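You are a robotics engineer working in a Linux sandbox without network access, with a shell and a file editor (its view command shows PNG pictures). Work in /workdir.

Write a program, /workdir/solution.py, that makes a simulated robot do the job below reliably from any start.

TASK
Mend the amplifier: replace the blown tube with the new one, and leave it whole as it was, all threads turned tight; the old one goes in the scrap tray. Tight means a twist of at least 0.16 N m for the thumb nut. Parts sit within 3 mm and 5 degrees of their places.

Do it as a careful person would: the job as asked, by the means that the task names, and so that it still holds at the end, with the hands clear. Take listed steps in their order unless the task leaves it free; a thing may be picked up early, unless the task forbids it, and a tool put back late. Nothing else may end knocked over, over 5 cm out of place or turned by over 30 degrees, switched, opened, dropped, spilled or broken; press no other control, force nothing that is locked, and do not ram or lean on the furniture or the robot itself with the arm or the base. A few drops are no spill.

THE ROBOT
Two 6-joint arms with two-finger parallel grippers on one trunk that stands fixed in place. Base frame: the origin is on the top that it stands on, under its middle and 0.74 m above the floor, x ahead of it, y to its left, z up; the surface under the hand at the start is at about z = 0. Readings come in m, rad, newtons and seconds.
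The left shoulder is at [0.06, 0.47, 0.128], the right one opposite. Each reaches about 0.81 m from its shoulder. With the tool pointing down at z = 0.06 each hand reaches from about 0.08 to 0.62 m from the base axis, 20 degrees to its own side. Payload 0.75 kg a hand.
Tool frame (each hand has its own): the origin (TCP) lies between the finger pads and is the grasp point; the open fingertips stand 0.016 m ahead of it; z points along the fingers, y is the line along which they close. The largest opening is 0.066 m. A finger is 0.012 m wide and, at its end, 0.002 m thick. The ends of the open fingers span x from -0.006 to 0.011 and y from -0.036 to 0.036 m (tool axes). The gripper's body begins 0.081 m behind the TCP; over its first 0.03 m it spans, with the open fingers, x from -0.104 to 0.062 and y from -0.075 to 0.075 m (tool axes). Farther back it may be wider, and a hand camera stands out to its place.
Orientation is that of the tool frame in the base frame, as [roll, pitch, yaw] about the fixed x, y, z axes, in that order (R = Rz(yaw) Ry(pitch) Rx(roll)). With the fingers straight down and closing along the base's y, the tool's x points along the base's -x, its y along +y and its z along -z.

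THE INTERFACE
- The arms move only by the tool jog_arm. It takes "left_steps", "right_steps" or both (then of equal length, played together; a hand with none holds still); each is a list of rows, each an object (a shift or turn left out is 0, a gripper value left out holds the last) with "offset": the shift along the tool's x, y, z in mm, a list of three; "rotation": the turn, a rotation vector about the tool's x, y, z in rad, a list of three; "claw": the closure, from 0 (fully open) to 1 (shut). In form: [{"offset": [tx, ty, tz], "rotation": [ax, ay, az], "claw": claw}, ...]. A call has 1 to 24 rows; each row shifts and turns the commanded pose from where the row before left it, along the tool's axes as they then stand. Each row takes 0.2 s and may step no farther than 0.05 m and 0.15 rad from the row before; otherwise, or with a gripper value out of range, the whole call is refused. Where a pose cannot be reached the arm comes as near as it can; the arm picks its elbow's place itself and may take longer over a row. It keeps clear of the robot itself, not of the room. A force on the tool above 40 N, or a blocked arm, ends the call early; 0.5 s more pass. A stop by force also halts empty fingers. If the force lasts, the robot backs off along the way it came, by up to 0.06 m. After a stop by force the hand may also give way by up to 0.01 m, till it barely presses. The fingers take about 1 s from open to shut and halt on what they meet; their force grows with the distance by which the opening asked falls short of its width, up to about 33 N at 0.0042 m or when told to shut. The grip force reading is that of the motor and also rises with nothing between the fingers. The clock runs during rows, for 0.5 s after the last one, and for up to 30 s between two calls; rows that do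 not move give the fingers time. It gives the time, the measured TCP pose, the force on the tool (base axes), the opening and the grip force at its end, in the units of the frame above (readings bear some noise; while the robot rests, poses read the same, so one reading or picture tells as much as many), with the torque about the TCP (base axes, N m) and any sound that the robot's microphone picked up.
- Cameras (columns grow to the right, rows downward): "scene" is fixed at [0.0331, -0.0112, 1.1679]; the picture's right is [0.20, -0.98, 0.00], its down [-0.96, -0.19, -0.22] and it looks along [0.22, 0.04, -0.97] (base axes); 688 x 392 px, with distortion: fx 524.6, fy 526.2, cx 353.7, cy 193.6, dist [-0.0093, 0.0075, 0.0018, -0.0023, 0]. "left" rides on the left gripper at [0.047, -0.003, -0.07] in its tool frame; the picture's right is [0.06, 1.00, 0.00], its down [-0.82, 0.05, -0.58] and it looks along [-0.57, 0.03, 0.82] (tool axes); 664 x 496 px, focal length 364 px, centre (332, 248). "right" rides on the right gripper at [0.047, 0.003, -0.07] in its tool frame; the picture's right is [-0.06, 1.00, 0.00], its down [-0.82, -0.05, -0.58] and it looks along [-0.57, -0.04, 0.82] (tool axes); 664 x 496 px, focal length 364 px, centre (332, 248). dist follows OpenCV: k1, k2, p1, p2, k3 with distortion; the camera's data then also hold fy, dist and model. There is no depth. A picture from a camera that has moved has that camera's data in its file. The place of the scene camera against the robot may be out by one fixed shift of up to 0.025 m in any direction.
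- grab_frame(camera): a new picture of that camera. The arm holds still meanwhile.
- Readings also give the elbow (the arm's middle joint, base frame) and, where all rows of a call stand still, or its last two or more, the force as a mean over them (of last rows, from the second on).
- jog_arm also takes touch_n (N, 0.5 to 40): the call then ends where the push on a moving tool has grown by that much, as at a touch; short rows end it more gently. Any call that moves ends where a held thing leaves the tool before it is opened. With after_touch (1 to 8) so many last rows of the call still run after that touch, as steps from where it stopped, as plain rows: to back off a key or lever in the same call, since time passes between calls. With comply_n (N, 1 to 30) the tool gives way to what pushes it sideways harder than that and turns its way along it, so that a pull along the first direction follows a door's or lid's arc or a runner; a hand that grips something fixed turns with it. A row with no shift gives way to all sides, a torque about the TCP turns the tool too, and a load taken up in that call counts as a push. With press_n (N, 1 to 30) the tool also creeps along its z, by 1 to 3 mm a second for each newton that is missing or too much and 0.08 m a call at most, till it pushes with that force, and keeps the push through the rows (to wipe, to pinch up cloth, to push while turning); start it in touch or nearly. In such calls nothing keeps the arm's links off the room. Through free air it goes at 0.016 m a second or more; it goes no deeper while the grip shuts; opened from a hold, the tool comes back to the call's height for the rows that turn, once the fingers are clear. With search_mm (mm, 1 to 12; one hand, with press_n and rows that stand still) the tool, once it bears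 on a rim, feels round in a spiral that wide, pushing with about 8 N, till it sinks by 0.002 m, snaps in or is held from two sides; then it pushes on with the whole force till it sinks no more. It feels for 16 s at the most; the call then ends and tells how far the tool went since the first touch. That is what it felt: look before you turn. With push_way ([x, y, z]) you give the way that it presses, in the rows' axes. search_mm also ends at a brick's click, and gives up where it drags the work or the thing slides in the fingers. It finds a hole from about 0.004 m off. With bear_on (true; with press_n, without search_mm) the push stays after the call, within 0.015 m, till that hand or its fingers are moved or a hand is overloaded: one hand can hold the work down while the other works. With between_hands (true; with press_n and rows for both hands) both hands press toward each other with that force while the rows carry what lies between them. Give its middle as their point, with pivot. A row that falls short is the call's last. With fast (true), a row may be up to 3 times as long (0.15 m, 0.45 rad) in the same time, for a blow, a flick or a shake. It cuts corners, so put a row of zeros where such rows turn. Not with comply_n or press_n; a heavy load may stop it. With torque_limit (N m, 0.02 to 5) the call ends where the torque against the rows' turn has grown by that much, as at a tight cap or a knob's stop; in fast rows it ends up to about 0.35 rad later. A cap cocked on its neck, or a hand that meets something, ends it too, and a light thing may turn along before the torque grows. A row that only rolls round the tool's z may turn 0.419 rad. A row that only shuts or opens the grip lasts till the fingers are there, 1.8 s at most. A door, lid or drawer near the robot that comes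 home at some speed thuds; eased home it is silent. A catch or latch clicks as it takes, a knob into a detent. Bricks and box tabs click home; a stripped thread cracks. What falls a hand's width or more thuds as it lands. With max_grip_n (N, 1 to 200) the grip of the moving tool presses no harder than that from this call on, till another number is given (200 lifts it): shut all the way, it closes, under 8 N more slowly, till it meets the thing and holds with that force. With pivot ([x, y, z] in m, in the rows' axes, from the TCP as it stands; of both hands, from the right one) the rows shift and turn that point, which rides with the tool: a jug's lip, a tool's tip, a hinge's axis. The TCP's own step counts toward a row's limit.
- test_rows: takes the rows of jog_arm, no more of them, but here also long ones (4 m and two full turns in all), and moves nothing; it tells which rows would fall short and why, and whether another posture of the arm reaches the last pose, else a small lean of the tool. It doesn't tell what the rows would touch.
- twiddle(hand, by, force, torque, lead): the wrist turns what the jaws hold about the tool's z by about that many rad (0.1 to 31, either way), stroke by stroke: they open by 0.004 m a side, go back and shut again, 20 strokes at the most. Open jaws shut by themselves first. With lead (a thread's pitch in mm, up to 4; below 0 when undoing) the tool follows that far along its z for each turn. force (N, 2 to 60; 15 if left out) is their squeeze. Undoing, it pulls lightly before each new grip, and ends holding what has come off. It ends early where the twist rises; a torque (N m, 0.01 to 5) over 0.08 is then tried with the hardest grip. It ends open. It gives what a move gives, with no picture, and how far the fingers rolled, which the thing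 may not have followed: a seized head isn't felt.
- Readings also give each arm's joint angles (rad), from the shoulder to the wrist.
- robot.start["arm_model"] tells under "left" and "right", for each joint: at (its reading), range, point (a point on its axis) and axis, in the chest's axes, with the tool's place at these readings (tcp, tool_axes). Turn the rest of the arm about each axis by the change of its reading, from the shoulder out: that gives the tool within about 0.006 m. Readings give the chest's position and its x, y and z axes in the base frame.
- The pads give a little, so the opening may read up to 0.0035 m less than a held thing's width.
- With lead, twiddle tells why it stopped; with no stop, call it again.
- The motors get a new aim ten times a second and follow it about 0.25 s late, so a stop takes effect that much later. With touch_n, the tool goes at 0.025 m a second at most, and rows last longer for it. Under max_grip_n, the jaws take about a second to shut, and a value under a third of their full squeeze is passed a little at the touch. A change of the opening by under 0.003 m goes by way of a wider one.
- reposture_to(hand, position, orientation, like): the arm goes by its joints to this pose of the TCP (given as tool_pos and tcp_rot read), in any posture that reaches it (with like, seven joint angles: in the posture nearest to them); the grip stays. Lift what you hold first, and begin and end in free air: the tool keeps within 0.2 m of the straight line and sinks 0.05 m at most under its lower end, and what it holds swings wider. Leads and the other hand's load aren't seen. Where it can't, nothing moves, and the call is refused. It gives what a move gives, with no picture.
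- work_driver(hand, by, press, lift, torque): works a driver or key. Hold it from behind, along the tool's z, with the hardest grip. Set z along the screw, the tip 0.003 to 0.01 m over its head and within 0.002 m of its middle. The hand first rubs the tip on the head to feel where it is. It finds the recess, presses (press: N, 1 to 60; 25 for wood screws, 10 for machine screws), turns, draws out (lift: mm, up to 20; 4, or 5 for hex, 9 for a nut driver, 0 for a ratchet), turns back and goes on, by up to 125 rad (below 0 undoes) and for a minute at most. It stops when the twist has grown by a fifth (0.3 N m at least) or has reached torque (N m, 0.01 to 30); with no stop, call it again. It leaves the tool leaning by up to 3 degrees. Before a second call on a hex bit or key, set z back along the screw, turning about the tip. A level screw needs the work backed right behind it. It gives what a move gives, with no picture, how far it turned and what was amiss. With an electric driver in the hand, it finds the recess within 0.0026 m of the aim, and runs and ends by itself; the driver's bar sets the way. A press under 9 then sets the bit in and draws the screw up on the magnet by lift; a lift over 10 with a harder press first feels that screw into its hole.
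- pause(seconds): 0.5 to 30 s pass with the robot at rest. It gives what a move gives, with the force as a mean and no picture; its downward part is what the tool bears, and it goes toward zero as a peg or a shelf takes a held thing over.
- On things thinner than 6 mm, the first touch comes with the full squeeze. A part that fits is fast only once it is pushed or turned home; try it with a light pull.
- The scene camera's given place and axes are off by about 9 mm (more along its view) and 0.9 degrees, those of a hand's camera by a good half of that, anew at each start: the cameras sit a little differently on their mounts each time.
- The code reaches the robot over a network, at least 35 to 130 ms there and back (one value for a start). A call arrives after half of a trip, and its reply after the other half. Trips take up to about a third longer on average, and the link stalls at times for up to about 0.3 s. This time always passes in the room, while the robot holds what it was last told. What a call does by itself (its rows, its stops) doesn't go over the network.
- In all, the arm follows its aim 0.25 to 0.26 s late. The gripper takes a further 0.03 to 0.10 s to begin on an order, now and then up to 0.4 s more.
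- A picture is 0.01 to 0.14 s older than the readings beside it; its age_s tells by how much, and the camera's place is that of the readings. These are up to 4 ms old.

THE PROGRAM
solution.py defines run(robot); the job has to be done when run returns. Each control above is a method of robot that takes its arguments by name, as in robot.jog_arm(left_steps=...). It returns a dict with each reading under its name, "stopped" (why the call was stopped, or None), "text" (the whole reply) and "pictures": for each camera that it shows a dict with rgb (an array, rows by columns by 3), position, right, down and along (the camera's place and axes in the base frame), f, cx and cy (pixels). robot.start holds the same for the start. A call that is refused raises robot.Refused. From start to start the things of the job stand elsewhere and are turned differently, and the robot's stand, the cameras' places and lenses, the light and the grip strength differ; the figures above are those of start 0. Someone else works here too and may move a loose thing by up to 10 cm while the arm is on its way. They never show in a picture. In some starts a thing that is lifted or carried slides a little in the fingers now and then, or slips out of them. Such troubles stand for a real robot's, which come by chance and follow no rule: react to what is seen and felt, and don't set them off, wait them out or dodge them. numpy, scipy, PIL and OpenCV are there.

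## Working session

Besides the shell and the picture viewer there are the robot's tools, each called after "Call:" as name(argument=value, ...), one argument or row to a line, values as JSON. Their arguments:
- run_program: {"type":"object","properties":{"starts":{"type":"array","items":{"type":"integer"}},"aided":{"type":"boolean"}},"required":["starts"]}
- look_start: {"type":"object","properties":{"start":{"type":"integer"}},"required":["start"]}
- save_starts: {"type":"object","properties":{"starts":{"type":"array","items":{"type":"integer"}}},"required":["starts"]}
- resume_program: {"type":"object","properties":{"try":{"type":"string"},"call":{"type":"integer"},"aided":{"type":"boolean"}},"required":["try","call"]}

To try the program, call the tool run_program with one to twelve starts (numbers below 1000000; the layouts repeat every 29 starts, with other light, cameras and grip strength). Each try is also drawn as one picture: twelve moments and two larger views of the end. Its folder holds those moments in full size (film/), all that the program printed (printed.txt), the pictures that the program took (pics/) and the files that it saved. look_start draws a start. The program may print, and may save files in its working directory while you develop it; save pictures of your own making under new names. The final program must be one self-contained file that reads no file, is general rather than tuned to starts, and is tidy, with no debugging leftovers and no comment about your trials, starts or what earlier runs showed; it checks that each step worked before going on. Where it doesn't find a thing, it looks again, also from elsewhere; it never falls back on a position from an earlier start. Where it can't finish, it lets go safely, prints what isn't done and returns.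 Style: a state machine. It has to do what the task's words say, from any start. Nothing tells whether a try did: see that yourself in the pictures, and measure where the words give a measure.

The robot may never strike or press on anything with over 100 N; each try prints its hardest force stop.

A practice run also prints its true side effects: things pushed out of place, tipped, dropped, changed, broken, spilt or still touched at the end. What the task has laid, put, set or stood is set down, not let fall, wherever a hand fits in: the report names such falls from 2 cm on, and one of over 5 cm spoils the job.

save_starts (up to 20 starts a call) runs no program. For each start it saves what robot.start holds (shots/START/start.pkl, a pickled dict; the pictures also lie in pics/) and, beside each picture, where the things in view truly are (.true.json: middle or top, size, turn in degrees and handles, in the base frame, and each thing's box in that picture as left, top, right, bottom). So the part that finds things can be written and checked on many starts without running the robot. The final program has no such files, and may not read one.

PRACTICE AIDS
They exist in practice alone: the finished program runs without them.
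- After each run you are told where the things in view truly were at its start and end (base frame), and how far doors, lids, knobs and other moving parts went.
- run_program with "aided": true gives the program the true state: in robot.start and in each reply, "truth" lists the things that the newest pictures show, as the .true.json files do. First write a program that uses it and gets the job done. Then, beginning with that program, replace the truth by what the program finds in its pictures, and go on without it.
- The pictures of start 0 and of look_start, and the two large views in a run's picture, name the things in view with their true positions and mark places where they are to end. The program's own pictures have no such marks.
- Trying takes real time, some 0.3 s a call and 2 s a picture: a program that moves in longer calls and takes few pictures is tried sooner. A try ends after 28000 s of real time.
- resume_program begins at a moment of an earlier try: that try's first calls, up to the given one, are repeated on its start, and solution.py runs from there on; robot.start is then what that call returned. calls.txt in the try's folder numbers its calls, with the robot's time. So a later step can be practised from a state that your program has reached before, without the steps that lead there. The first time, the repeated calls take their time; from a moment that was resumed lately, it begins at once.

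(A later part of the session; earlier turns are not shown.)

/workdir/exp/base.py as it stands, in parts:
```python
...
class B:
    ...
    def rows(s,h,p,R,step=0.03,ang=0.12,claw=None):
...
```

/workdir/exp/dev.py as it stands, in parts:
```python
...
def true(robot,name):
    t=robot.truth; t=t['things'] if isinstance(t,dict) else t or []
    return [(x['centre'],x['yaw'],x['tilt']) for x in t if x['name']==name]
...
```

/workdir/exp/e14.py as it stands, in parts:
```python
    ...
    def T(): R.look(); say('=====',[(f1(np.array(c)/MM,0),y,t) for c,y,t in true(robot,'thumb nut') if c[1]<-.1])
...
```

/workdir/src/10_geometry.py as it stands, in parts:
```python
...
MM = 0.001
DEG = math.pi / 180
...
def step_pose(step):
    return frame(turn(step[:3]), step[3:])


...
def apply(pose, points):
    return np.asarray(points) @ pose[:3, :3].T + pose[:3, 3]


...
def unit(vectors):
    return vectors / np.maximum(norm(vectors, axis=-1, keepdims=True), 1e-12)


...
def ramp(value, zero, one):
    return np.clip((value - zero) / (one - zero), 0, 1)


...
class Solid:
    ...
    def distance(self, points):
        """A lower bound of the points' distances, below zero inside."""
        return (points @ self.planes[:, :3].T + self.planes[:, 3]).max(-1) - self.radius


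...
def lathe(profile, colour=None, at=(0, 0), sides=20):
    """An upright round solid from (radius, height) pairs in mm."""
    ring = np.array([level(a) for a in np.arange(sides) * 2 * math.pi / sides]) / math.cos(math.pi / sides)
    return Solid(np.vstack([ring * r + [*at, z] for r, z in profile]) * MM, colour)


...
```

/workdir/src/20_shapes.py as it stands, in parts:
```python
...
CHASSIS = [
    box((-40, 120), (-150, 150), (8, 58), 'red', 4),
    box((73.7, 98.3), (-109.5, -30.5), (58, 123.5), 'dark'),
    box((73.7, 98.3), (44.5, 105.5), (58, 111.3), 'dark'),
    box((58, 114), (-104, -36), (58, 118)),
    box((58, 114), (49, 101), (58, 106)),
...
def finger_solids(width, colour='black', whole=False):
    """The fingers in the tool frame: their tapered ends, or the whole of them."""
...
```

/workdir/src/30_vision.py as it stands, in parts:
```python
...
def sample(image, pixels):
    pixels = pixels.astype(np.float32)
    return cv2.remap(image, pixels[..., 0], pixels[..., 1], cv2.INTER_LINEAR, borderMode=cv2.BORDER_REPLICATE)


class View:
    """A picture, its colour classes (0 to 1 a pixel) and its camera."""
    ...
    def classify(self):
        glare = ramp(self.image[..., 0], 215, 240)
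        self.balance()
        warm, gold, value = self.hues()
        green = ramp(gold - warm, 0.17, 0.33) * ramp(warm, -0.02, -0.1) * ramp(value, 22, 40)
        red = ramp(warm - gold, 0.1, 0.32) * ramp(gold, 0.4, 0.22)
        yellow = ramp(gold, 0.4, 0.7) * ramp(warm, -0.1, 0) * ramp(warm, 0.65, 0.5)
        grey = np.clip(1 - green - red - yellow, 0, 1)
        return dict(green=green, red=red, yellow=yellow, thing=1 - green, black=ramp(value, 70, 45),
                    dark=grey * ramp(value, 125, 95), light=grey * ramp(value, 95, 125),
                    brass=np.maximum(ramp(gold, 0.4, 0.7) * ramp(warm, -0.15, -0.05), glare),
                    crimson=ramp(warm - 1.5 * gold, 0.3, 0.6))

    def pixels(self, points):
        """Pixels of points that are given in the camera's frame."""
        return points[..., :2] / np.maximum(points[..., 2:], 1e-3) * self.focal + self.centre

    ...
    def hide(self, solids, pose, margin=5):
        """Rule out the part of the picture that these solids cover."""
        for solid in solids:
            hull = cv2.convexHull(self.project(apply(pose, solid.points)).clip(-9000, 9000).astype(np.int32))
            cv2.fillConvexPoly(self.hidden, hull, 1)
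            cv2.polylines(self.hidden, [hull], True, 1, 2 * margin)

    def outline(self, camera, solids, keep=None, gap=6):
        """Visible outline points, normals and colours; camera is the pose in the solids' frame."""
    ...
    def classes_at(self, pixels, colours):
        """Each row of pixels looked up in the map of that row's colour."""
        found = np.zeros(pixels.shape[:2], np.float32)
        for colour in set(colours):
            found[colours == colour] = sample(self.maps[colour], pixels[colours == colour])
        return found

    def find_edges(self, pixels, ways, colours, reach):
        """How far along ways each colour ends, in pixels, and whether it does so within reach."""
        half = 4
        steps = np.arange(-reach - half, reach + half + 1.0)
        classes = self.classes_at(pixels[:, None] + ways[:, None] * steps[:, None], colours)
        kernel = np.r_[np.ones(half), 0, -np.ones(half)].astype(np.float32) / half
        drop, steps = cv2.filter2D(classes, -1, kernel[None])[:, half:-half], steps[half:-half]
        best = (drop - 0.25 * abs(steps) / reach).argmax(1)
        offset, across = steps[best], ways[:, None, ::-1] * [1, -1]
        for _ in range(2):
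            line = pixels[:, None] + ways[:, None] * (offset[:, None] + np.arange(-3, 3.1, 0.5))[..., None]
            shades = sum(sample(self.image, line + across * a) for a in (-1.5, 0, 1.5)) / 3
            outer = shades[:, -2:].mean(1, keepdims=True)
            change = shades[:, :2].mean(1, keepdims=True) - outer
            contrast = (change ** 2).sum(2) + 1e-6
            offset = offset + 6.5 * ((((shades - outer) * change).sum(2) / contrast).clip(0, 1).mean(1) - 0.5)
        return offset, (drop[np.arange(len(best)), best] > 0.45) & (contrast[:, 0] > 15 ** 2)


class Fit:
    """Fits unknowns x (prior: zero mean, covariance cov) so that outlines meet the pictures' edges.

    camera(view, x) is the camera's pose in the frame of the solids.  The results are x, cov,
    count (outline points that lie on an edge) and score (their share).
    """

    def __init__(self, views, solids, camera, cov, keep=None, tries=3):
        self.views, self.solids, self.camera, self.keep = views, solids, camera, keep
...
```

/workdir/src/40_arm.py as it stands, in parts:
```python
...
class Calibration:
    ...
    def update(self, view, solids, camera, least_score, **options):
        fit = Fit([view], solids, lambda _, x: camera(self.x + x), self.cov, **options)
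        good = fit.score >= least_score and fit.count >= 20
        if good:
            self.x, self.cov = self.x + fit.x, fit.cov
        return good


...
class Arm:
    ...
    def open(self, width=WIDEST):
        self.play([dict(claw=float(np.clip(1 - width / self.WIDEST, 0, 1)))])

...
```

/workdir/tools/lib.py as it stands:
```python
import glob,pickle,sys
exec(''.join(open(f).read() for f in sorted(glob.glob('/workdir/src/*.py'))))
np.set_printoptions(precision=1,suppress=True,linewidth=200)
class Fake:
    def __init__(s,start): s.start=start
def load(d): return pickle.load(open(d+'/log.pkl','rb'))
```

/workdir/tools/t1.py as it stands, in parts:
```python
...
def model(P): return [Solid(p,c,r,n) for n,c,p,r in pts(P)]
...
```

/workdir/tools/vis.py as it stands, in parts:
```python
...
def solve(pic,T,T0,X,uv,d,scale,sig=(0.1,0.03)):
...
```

```bash
cd /workdir; tools/last; tools/show | grep -v fit | sed '/onstud/q' | grep -B1 -E '===== \[|heard|stopp|snap|Trouble' | grep -v '^--$' | sed "s/stopped in row 8 (right hand): //"; tools/show | sed -n '/onstud/,$p' | grep -v ' r 1 |'
```

```text
/workdir/runs/019_start0
#398 t682 r 3 | [305.8 -256.4 96.4][15.1 -0.3] hd 89.6 F[3 1 -0] Tz0.03 w23.4
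===== [('[299 -255 84]', 101.0, 0)]
#404 t689 r 1 | [304.4 -257.3 85.9][15.2 -0.1] hd 89.8 F[-2 0 3] Tz-0.04 w23.0
===== [('[297 -256 74]', 104.0, 0)]
#408 t694 r 3 | [306.2 -256.9 95.0][14.9 -0.0] hd 90.0 F[-2 -1 -3] Tz0.01 w22.2
===== [('[299 -255 82]', 109.0, 1)]
#414 t701 r 1 | [309.0 -254.4 90.2][15.7 -0.5] hd 90.1 F[-0 -0 -1] Tz-0.02 w22.2
===== [('[302 -253 78]', 110.0, 1)]
#416 t720 r 8 press_n=6 search_mm=3  | [312.4 -253.6 84.0][17.4 -1.1] hd 91.3 F[10 12 0] Tz-0.07 w22.2 went: [0.0, -0.0004, -0.0002]
===== [('[305 -251 72]', 112.0, 2)]
#421 t726 r 3 | [305.2 -254.2 95.3][15.2 -0.1] hd 90.2 F[0 0 -2] Tz-0.07 w22.2
===== [('[298 -250 83]', 110.0, 20)]
#427 t733 r 1 | [306.1 -252.9 86.7][15.1 -0.3] hd 89.7 F[-0 -0 -1] Tz-0.08 w22.2
===== [('[299 -248 75]', 110.0, 18)]
#432 t739 r 3 | [302.3 -258.0 95.3][14.8 -0.0] hd 89.9 F[-1 -0 -2] Tz0.05 w22.2
===== [('[295 -254 83]', 110.0, 18)]
#436 t744 r 1 | [303.4 -256.1 90.8][15.4 -0.3] hd 90.0 F[-2 -0 2] Tz0.03 w22.2
===== [('[297 -251 79]', 111.0, 19)]
#438 t762 r 8 press_n=6 search_mm=3  | [305.9 -250.3 83.6][16.3 -1.6] hd 89.0 F[-1 -1 6] Tz-0.03 w22.0 went: [-0.0012, 0.003, -0.0038]
===== [('[298 -247 71]', 111.0, 2)]
#443 t768 r 3 | [304.9 -257.1 95.4][14.9 0.2] hd 90.0 F[-2 -0 -2] Tz-0.04 w22.0
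===== [('[297 -254 83]', 112.0, 3)]
#445 t770 r 3 | [304.4 -258.7 93.7][14.8 0.3] hd 90.1 F[3 1 -0] Tz0.00 w22.0
===== [('[298 -255 82]', 112.0, 3)]
#451 t777 r 1 | [304.2 -259.4 85.6][15.0 0.4] hd 90.0 F[0 2 -2] Tz-0.02 w22.0
===== [('[297 -256 74]', 112.0, 0)]
--- snap 452 onstud
--- snap 452 onstud
#453 t778 r 2 g=10 | [303.8 -259.6 85.6][14.9 0.5] hd 90.0 F[2 1 -1] Tz0.05 w22.6
#454 t780 r 4 | [302.1 -257.3 86.4][15.2 0.9] hd 1.0 F[-0 3 -1] Tz0.06 w23.9
===== [('[297 -256 73]', 25.0, 0)]
#456 t786 r 19 g=10 | [303.6 -257.8 86.4][15.0 0.5] hd 0.6 F[-0 2 1] Tz0.01 w23.9
===== [('[297 -256 73]', -156.0, 0)]
#459 t793 r 19 g=10 | [303.3 -257.9 85.8][15.1 0.5] hd 0.7 F[1 2 0] Tz0.05 w23.9
===== [('[297 -256 72]', 25.0, 0)]
#461 t799 r 19 g=10 | [303.3 -257.9 85.8][15.1 0.5] hd 0.9 F[1 1 -2] Tz0.08 w23.9
===== [('[297 -256 72]', -155.0, 0)]
#464 t805 r 19 g=10 | [304.4 -257.6 85.5][15.2 0.2] hd 0.7 F[-0 0 0] Tz0.06 w23.9
#465 t811 r 19 g=10 | [304.0 -257.7 85.5][15.2 0.3] hd 1.1 F[-0 1 1] Tz0.04 w23.9
#467 t818 r 19 g=10 | [304.3 -257.7 84.4][15.2 0.3] hd 0.9 F[-0 1 0] Tz0.05 w23.9
#468 t824 r 19 g=10 | [303.0 -258.0 83.9][15.1 0.5] hd 0.7 F[1 2 0] Tz0.05 w23.9
#470 t830 r 19 g=10 | [304.2 -257.8 83.6][15.2 0.1] hd 0.4 F[-1 -0 3] Tz0.07 w23.9
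#471 t836 r 19 g=10 | [303.4 -257.9 82.6][15.1 0.6] hd 1.0 F[0 1 -1] Tz0.01 w23.9
#473 t843 r 19 g=10 | [304.0 -257.7 82.4][15.1 0.3] hd 1.0 F[2 1 1] Tz0.04 w23.9
#474 t849 r 19 g=10 | [304.3 -258.0 81.9][15.1 0.2] hd 0.7 F[1 2 0] Tz0.03 w23.9
===== [('[297 -256 68]', -156.0, 0)]
#477 t856 r 19 g=10 | [300.9 -257.8 80.5][14.9 0.8] hd 1.0 F[-2 0 -0] Tz0.07 w23.9
===== [('[297 -256 67]', 71.0, 0)]
#479 t862 r 19 g=10 | [297.3 -257.5 79.8][14.7 1.5] hd 1.7 F[-8 -1 4] Tz0.20 w23.6
===== [('[297 -256 67]', 67.0, 0)]
--- snap 480 seated
#481 t866 r 10 g=200 | [305.2 -258.2 80.6][15.2 0.1] hd 131.6 F[2 3 1] Tz0.06 w23.2
#482 t867 r 4 | [304.9 -258.1 80.5][15.1 0.0] hd 131.3 F[3 2 -0] Tz0.23 w23.2
#483 t869 r 4 | [304.9 -258.1 80.5][15.1 0.0] hd 130.2 F[2 -0 -1] Tz0.34 w23.2
#484 t870 r 4 | [304.9 -258.1 80.5][15.1 0.0] hd 128.5 F[1 0 -0] Tz0.29 w23.2
#485 t872 r 4 | [304.9 -258.1 80.5][15.1 0.0] hd 126.7 F[2 2 0] Tz0.31 w23.2
===== [('[297 -256 67]', 63.0, 0)]
#487 t873 r 4 | [305.1 -258.4 80.4][15.0 0.0] hd 125.1 F[3 2 -0] Tz0.32 w23.2
#488 t875 r 4 | [305.1 -258.4 80.4][15.0 0.0] hd 123.6 F[1 1 0] Tz0.30 w23.2
#489 t876 r 4 | [304.8 -258.8 80.3][14.9 0.1] hd 121.8 F[3 2 0] Tz0.31 w23.4
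#490 t878 r 4 | [305.3 -259.3 80.3][14.9 0.1] hd 119.8 F[3 1 0] Tz0.30 w23.4
===== [('[297 -256 67]', 60.0, 0)]
#492 t879 r 4 | [305.4 -259.6 80.2][14.8 0.0] hd 117.7 F[2 0 -0] Tz0.25 w23.4
#493 t881 r 4 | [306.0 -259.4 80.1][14.7 -0.0] hd 116.1 F[2 2 -1] Tz0.21 w23.4
#494 t882 r 4 | [305.7 -259.8 80.0][14.6 0.1] hd 114.3 F[4 1 1] Tz0.26 w23.4
#495 t884 r 4 | [305.4 -260.4 79.5][14.6 0.2] hd 112.0 F[3 -1 2] Tz0.24 w23.4
===== [('[297 -256 67]', 58.0, 0)]
#497 t885 r 4 | [306.0 -261.2 79.4][14.5 0.1] hd 109.1 F[4 0 -0] Tz0.13 w23.2
#498 t887 r 4 | [306.0 -261.0 79.5][14.7 0.1] hd 108.8 F[2 0 -2] Tz0.23 w23.2
#499 t888 r 4 | [306.0 -261.2 79.4][14.5 0.1] hd 107.1 F[1 -1 0] Tz0.27 w23.2
#500 t890 r 4 | [305.4 -261.5 79.5][14.5 0.1] hd 105.9 F[0 -2 6] Tz0.34 w23.0
===== [('[297 -256 67]', 57.0, 0)]
```

```bash
cd /workdir
python3 - <<'E'
p='/workdir/src/30_vision.py'; s=open(p).read()
a=s.index("    def find_edges("); b=s.index("class Fit:")
s=s[:a]+'''    def find_edges(self, pixels, ways, colours, reach):
        """How far along ways each colour ends, in pixels, and whether it does so within reach."""
        across = ways[:, None, ::-1] * [1, -1]

        def shades_along(line):
            return sum(sample(self.image, line + across * a) for a in (-1.5, 0, 1.5)) / 3

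        def fall(values, half):
            kernel = np.r_[np.ones(half), 0, -np.ones(half)].astype(np.float32) / half
            return cv2.filter2D(values, -1, kernel[None])[:, 4:-4]

        steps = np.arange(-reach - 4, reach + 5.0)
        line, steps = pixels[:, None] + ways[:, None] * steps[:, None], steps[4:-4]
        sharpness = norm(fall(np.log(shades_along(line) + 12), 2), axis=2)
        drop = fall(self.classes_at(line, colours), 4) + 0.8 * sharpness / (sharpness + 0.25)
        best = (drop - 0.25 * abs(steps) / reach).argmax(1)
        offset = steps[best]
        for _ in range(2):
            shades = shades_along(pixels[:, None] + ways[:, None] * (offset[:, None] + np.arange(-3, 3.1, 0.5))[..., None])
            outer = shades[:, -2:].mean(1, keepdims=True)
            change = shades[:, :2].mean(1, keepdims=True) - outer
            contrast = (change ** 2).sum(2) + 1e-6
            offset = offset + 6.5 * ((((shades - outer) * change).sum(2) / contrast).clip(0, 1).mean(1) - 0.5)
        return offset, (drop[np.arange(len(best)), best] > 0.5) & (contrast[:, 0] > 10 ** 2)


'''+s[b:]
s=s.replace("light=grey * ramp(value, 95, 125),","light=grey * ramp(value, 95, 125), grey=grey,")
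open(p,'w').write(s)
E
cat >> tools/lib.py <<'E'
import os,json
def views(d,calls=None):
    d=d if '/' in d else glob.glob(f'/workdir/runs/{d}*')[0]
    L=load(d); out=[]
    for m in pickle.load(open(d+'/views.pkl','rb')):
        if calls and m['call'] not in calls: continue
        o=L[m['log']][2]; v=View(o['pictures'][m['side']]); v.__dict__.update(m)
        v.hide(finger_solids(v.width,None,True),v.tool); t=o.get('truth') or []; v.truth=t['things'] if isinstance(t,dict) else t; out.append(v)
    return out
def overlay(v,camera,solids,gap=6,keep=None,im=None):
    if im is None: im=np.ascontiguousarray((255*(v.image[...,::-1].clip(0,255)/255)**0.7).astype(np.uint8))
    P,N,C=v.outline(camera,solids,keep,gap)
    if len(P):
        px=v.pixels(apply(inv(camera),P)); off,ok=v.find_edges(px,unit((N@camera[:3,:3])[:,:2]),C,3)
        for u,g in zip(px,ok&(abs(off)<1.5)): cv2.circle(im,tuple(np.round(u).astype(int)),1,(255,255,0) if g else (255,0,255),-1)
    return im
def save(ims,cols,sc=1,name='a'):
    ims=[cv2.resize(i,None,fx=sc,fy=sc,interpolation=cv2.INTER_AREA if sc<1 else cv2.INTER_CUBIC) for i in ims]
    while len(ims)%cols: ims.append(ims[0]*0)
    cv2.imwrite(f'/workdir/view/{name}.png',np.vstack([np.hstack(ims[i:i+cols]) for i in range(0,len(ims),cols)]))
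def bundle(V,cams,model,dims,sig=(0.3*DEG,1.5*MM),rounds=(6,4,3,3),gap=4):
    """cams: camera poses in model frame; dims: dict name->value (mm)"""
    names=list(dims); d=np.array([dims[n] for n in names],float); d0=d.copy(); X=np.zeros((len(V),6)); S=np.repeat(sig,3)
    def dist(v,c,s,px):
        h=ConvexHull(v.pixels(apply(inv(c),s.points))).equations; return (px@h[:,:2].T+h[:,2]).max(1)
    for reach in rounds:
        M=model(**dict(zip(names,d))); Md=[model(**dict(zip(names,d+0.05*e))) for e in np.eye(len(d))]; rows=[];res=[]
        for i,v in enumerate(V):
            c=cams[i]@step_pose(X[i])
            for k,s in enumerate(M):
                if not s.colour: continue
                P,N,C=v.outline(c,M,lambda p:abs(s.distance(p)+(s.radius/2))<1e-6+s.radius/2,gap)
                if not len(P): continue
                px=v.pixels(apply(inv(c),P)); w=unit((N@c[:3,:3])[:,:2]); off,ok=v.find_edges(px,w,C,reach)
                J=np.zeros((len(P),len(d)+X.size)); b=dist(v,c,s,px)
                for j,m in enumerate(Md):
                    if not np.array_equal(m[k].points,s.points): J[:,j]=(b-dist(v,c,m[k],px))/0.05
                for j,e in enumerate(np.eye(6)): J[:,len(d)+6*i+j]=((v.pixels(apply(inv(c@step_pose(e*1e-5)),P))-px)*w).sum(1)/1e-5
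                rows.append(J[ok]); res.append(off[ok])
        J=np.vstack(rows); r=np.concatenate(res); pr=np.r_[np.full(len(d),1/25),np.tile(1/S**2,len(V))]
        for _ in range(5):
            sc=max(1,reach/2.5); w=0.5/(1+(r/sc)**2)**2/sc**2; H=J.T@(J*w[:,None])+np.diag(pr)
            st=np.linalg.solve(H,J.T@(w*r)-pr*np.r_[d-d0,X.ravel()]); r=r-J@st; d+=st[:len(d)]; X+=st[len(d):].reshape(-1,6)
    sd=np.sqrt(np.diag(inv(H))); print(' '.join(f'{n}={x:.2f}({s:.2f})' for n,x,s in zip(names,d,sd)),'| n',len(r),'med %.2f'%np.median(abs(r)))
    return model(**dict(zip(names,d))),[c@step_pose(x) for c,x in zip(cams,X)]
E
cat > tools/t13.py <<'E'
exec(open('/workdir/tools/lib.py').read())
print([t for t in json.load(open('shots/8/pics/000_scene.true.json'))['things'] if t['name']=='new tube'])
V=views('017',(217,219,222)); V2=views('013',(168,170,172,174,176,178,180,182,188))+views('014',(203,))+views('017',(270,272))
def dome(r,z0,top,n=5): return [(r*math.cos(a),z0+(top-z0)*math.sin(a)) for a in np.linspace(0,1.35,n)]
def common(sr,sz,ry,py,pr,pz,qr,qz,tr,tz,ty):
    return CHASSIS+[lathe([(sr,58),(sr,sz)],'light'),lathe([(sr,58),(sr,sz)],'light',(0,ry)),lathe([(16,71),(16,90),(14.5,135),(6,145)],None,(0,ry)),
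      lathe([(pr,qz),(pr,pz)],'light',(0,py)),lathe([(qr,58),(qr,qz)],'light',(0,py))]+[lathe([(tr,58),(tr,tz)],'light',(0,y*ty)) for y in (1,-1)]
D=dict(sr=17,sz=70,ry=-56,py=56,pr=11,pz=112,qr=14,qz=61,tr=3,tz=71,ty=126)
M,C=bundle(V,[inv(v.amp)@v.pose for v in V],common,D,rounds=(9,6,4,3,3))
ims=[overlay(v,c,M) for v,c in zip(V,C)]
def full(br,b0,b1,gr,g0,gt,**k): return common(**k)+[lathe([(br,b0),(br,b1)],'black'),lathe([(gr,b1)]+dome(gr,g0,gt),'grey')]
M,C=bundle(V2,[inv(v.amp)@v.pose for v in V2],full,dict(D,br=16,b0=71,b1=90,gr=14.2,g0=131,gt=145),rounds=(9,6,4,3,3))
ims+=[overlay(v,c,M) for v,c in zip(V2,C) if v.call in (176,188,203,270)]
save([i[:330] for i in ims[:1]+ims[2:]],2,1.1)
E
python3 tools/t13.py
```

```text
[{'name': 'new tube', 'centre': [0.178, 0.004, 0.039], 'size': [0.032, 0.032, 0.086], 'yaw': -54.0, 'tilt': 33, 'foot_top_z': [-0.01, 0.087], 'box': [350, 226, 368, 251]}]
sr=16.13(0.12) sz=69.99(0.77) ry=-56.08(0.31) py=56.32(0.19) pr=11.92(0.16) pz=107.83(0.61) qr=14.35(0.15) qz=61.44(3.03) tr=2.80(0.14) tz=68.13(0.55) ty=126.55(0.23) | n 1206 med 0.31
sr=16.14(0.08) sz=70.00(5.00) ry=-56.04(0.19) py=56.07(0.10) pr=11.88(0.07) pz=108.06(0.24) qr=14.25(0.09) qz=62.06(1.44) tr=2.66(0.08) tz=68.77(0.30) ty=126.24(0.13) br=15.34(0.09) b0=69.13(0.64) b1=84.06(0.48) gr=14.34(0.05) g0=131.40(0.45) gt=147.70(0.38) | n 4551 med 0.29
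```

View /workdir/view/a.png

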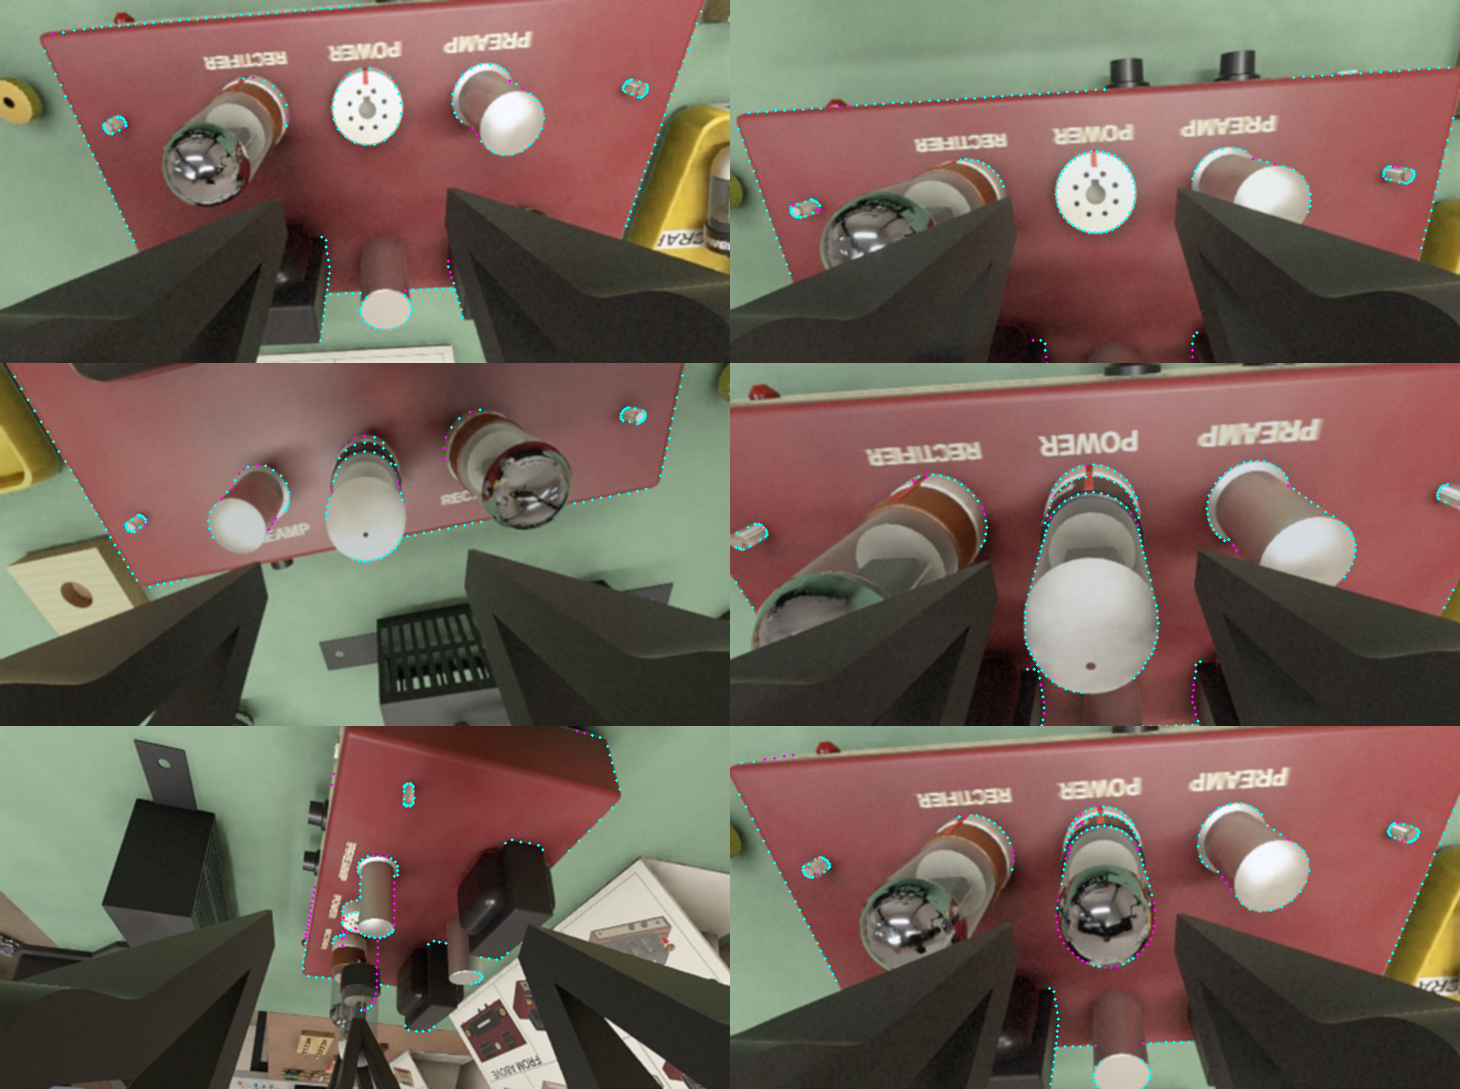

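```bash
cd /workdir && ls && wc -l src/* exp/* && cat src/10_geometry.py src/20_shapes.py
```

```text
__pycache__
exp
pics
runs
shots
solution.py
src
start0
tools
view
  158 src/10_geometry.py
   35 src/20_shapes.py
  236 src/30_vision.py
  241 src/40_arm.py
   62 exp/base.py
   29 exp/common.py
   70 exp/dev.py
   22 exp/e1.py
   14 exp/e10.py
   11 exp/e11.py
   22 exp/e12.py
   25 exp/e13.py
   24 exp/e14.py
   32 exp/e2.py
   23 exp/e3.py
   10 exp/e4.py
   17 exp/e5.py
   16 exp/e6.py
   19 exp/e7.py
   38 exp/e8.py
   17 exp/e9.py
 1121 total
"""Replace the blown tube of the amplifier.

The job is a state machine (class Job, at the end).  Things are found by fitting outlines of
their known shapes to the pictures.  The same fits calibrate the arms' joints and the hand
cameras while the job runs, so poses below are true poses unless they are called readings.
"""
import itertools
import math

import cv2
import numpy as np
from numpy.linalg import inv, norm
from scipy.spatial import ConvexHull
from scipy.spatial.transform import Rotation

MM = 0.001
DEG = math.pi / 180
UP = np.array([0.0, 0.0, 1.0])


class Trouble(Exception):
    """A step did not work."""


# ---------------------------------------------------------------- geometry

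def turn(vector):
    return cv2.Rodrigues(np.asarray(vector, float))[0]


def turn_of(matrix):
    return Rotation.from_matrix(matrix[:3, :3]).as_rotvec()


def frame(rotation=None, at=(0, 0, 0)):
    pose = np.eye(4)
    if rotation is not None:
        pose[:3, :3] = rotation
    pose[:3, 3] = at
    return pose


def step_pose(step):
    return frame(turn(step[:3]), step[3:])


def pose_step(pose):
    return np.r_[turn_of(pose), pose[:3, 3]]


def flat_pose(x, y, yaw, z=0.0):
    return frame(turn(UP * yaw), (x, y, z))


def apply(pose, points):
    return np.asarray(points) @ pose[:3, :3].T + pose[:3, 3]


def shifted(pose, shift):
    return frame(pose[:3, :3], pose[:3, 3] + shift)


def raised(pose, height):
    return shifted(pose, UP * height)


def swung(pose, vector, centre):
    """The pose turned by a rotation vector about a point."""
    rotation = turn(vector)
    return frame(rotation, centre - rotation @ centre) @ pose


def unit(vectors):
    return vectors / np.maximum(norm(vectors, axis=-1, keepdims=True), 1e-12)


def wrap(angle):
    return (angle + math.pi) % (2 * math.pi) - math.pi


def bearing(vector):
    return math.atan2(vector[1], vector[0])


def level(angle):
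    return np.array([math.cos(angle), math.sin(angle), 0.0])


def turn_between(a, b):
    """The shortest rotation vector that takes direction a to direction b."""
    axis = np.cross(a, b)
    return unit(axis) * math.atan2(norm(axis), np.dot(a, b))


def ramp(value, zero, one):
    return np.clip((value - zero) / (one - zero), 0, 1)


def hand_pose(at, heading, tilt=0.0):
    """Fingers down, the camera looking toward heading; tilt leans the fingers that way."""
    return frame(turn(UP * heading) @ turn([0, -tilt, 0]) @ np.diag([-1.0, 1.0, -1.0]), at)


class Solid:
    """The convex hull of points, rounded by a radius.  Without a colour it only hides things."""

    def __init__(self, points, colour=None, radius=0.0):
        self.points, self.colour, self.radius = np.asarray(points, float), colour, radius
        hull = ConvexHull(self.points)
        faces = hull.equations
        face, corner = np.nonzero(hull.neighbors > np.arange(len(faces))[:, None])
        other = hull.neighbors[face, corner]
        sharp = (faces[face, :3] * faces[other, :3]).sum(1) < 0.99999
        self.edges = np.c_[hull.simplices[face, corner - 1], hull.simplices[face, corner - 2]][sharp]
        self.sides = faces[np.c_[face, other][sharp]]
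        self.planes = np.unique(faces.round(7), axis=0)

    def outline(self, eye, gap):
        """Points of the outline seen from eye, gap rad apart, and their outward normals."""
        facing = self.sides[..., :3] @ eye + self.sides[..., 3] > 0
        a, b = self.points[self.edges[facing[:, 0] != facing[:, 1]].T]
        normal = unit(np.cross(a - eye, b - eye))
        normal *= -np.sign(normal @ (self.points.mean(0) - eye))[:, None]
        count = np.maximum(1, np.round(norm(unit(a - eye) - unit(b - eye), axis=1) / gap)).astype(int)
        edge = np.repeat(np.arange(len(a)), count)
        share = (np.arange(len(edge)) - (np.cumsum(count) - count)[edge] + 0.5) / count[edge]
        return a[edge] + (b - a)[edge] * share[:, None] + normal[edge] * self.radius, normal[edge]

    def blocks(self, eye, points, length=1.0):
        """Which rays from eye through the points meet the solid, up to length times as far."""
        slope = (points - eye) @ self.planes[:, :3].T
        room = self.radius - self.planes[:, :3] @ eye - self.planes[:, 3]
        cut = room / np.where(abs(slope) < 1e-12, 1e-12, slope)
        enter = np.where(slope < 0, cut, 0).max(1, initial=0)
        leave = np.where(slope >= 0, cut, length).min(1, initial=length)
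        return enter < leave

    def distance(self, points):
        """A lower bound of the points' distances, below zero inside."""
        return (points @ self.planes[:, :3].T + self.planes[:, 3]).max(-1) - self.radius


def box(xs, ys, zs, colour=None, radius=0.0):
    """A box from its ranges in mm."""
    ranges = [(low + radius, high - radius) for low, high in (xs, ys, zs)]
    return Solid(np.array(list(itertools.product(*ranges))) * MM, colour, radius * MM)


def lathe(profile, colour=None, at=(0, 0), sides=20):
    """An upright round solid from (radius, height) pairs in mm."""
    ring = np.array([level(a) for a in np.arange(sides) * 2 * math.pi / sides]) / math.cos(math.pi / sides)
    return Solid(np.vstack([ring * r + [*at, z] for r, z in profile]) * MM, colour)


def placed(solids, pose, coloured=False):
    return [Solid(apply(pose, s.points), s.colour if coloured else None, s.radius) for s in solids]


# ---------------------------------------------------------------- shapes
# The amplifier's frame: on the table under the middle socket, x toward the transformers.

TABLE_RGB = np.array([116, 145, 112])
CHASSIS = [
    box((-40, 120), (-150, 150), (8, 58), 'red', 4),
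    box((73.7, 98.3), (-109.5, -30.5), (58, 123.5), 'dark'),
    box((73.7, 98.3), (44.5, 105.5), (58, 111.3), 'dark'),
    box((58, 114), (-104, -36), (58, 118)),
    box((58, 114), (49, 101), (58, 106)),
    lathe([(13.2, 109.7), (13.2, 110)], 'light', (90, 4)),
    lathe([(13.2, 58), (9, 100)], None, (90, 4)),
    box((-41, -40), (-143, 143), (0, 49)),
    box((-53, -40), (10, 85), (22, 44)),
]
CAGE = [
    box((-29, 29), (-88, 88), (58, 156), 'dark'),
    box((-16, 16), (-140, 140), (58, 60), 'dark'),
    box((-6, 6), (-52, 52), (156, 189)),
]
NUT = [lathe([(12.4, 5), (12.4, 15)], 'brass')]
DECK = 58 * MM
NUT_SEAT = 60 * MM
STUD_Y = 126 * MM


def finger_solids(width, colour='black', whole=False):
    """The fingers in the tool frame: their tapered ends, or the whole of them."""
    layers = [((-0.3, 9.4), (-0.55, 1.1), 14.6), ((-14.9, 18.3), (3.1, 21.0), -30.0)]
    if whole:
        layers += [((-22, 23), (4.5, 27), -47.0), ((-28, -10), (6.3, 27), -70.0)]
    points = np.array([[x, y, z] for xs, ys, z in layers for x in xs for y in ys]) * MM + [0, width / 2, 0]
    return [Solid(points * [1, side, 1], colour) for side in (1, -1)]
```

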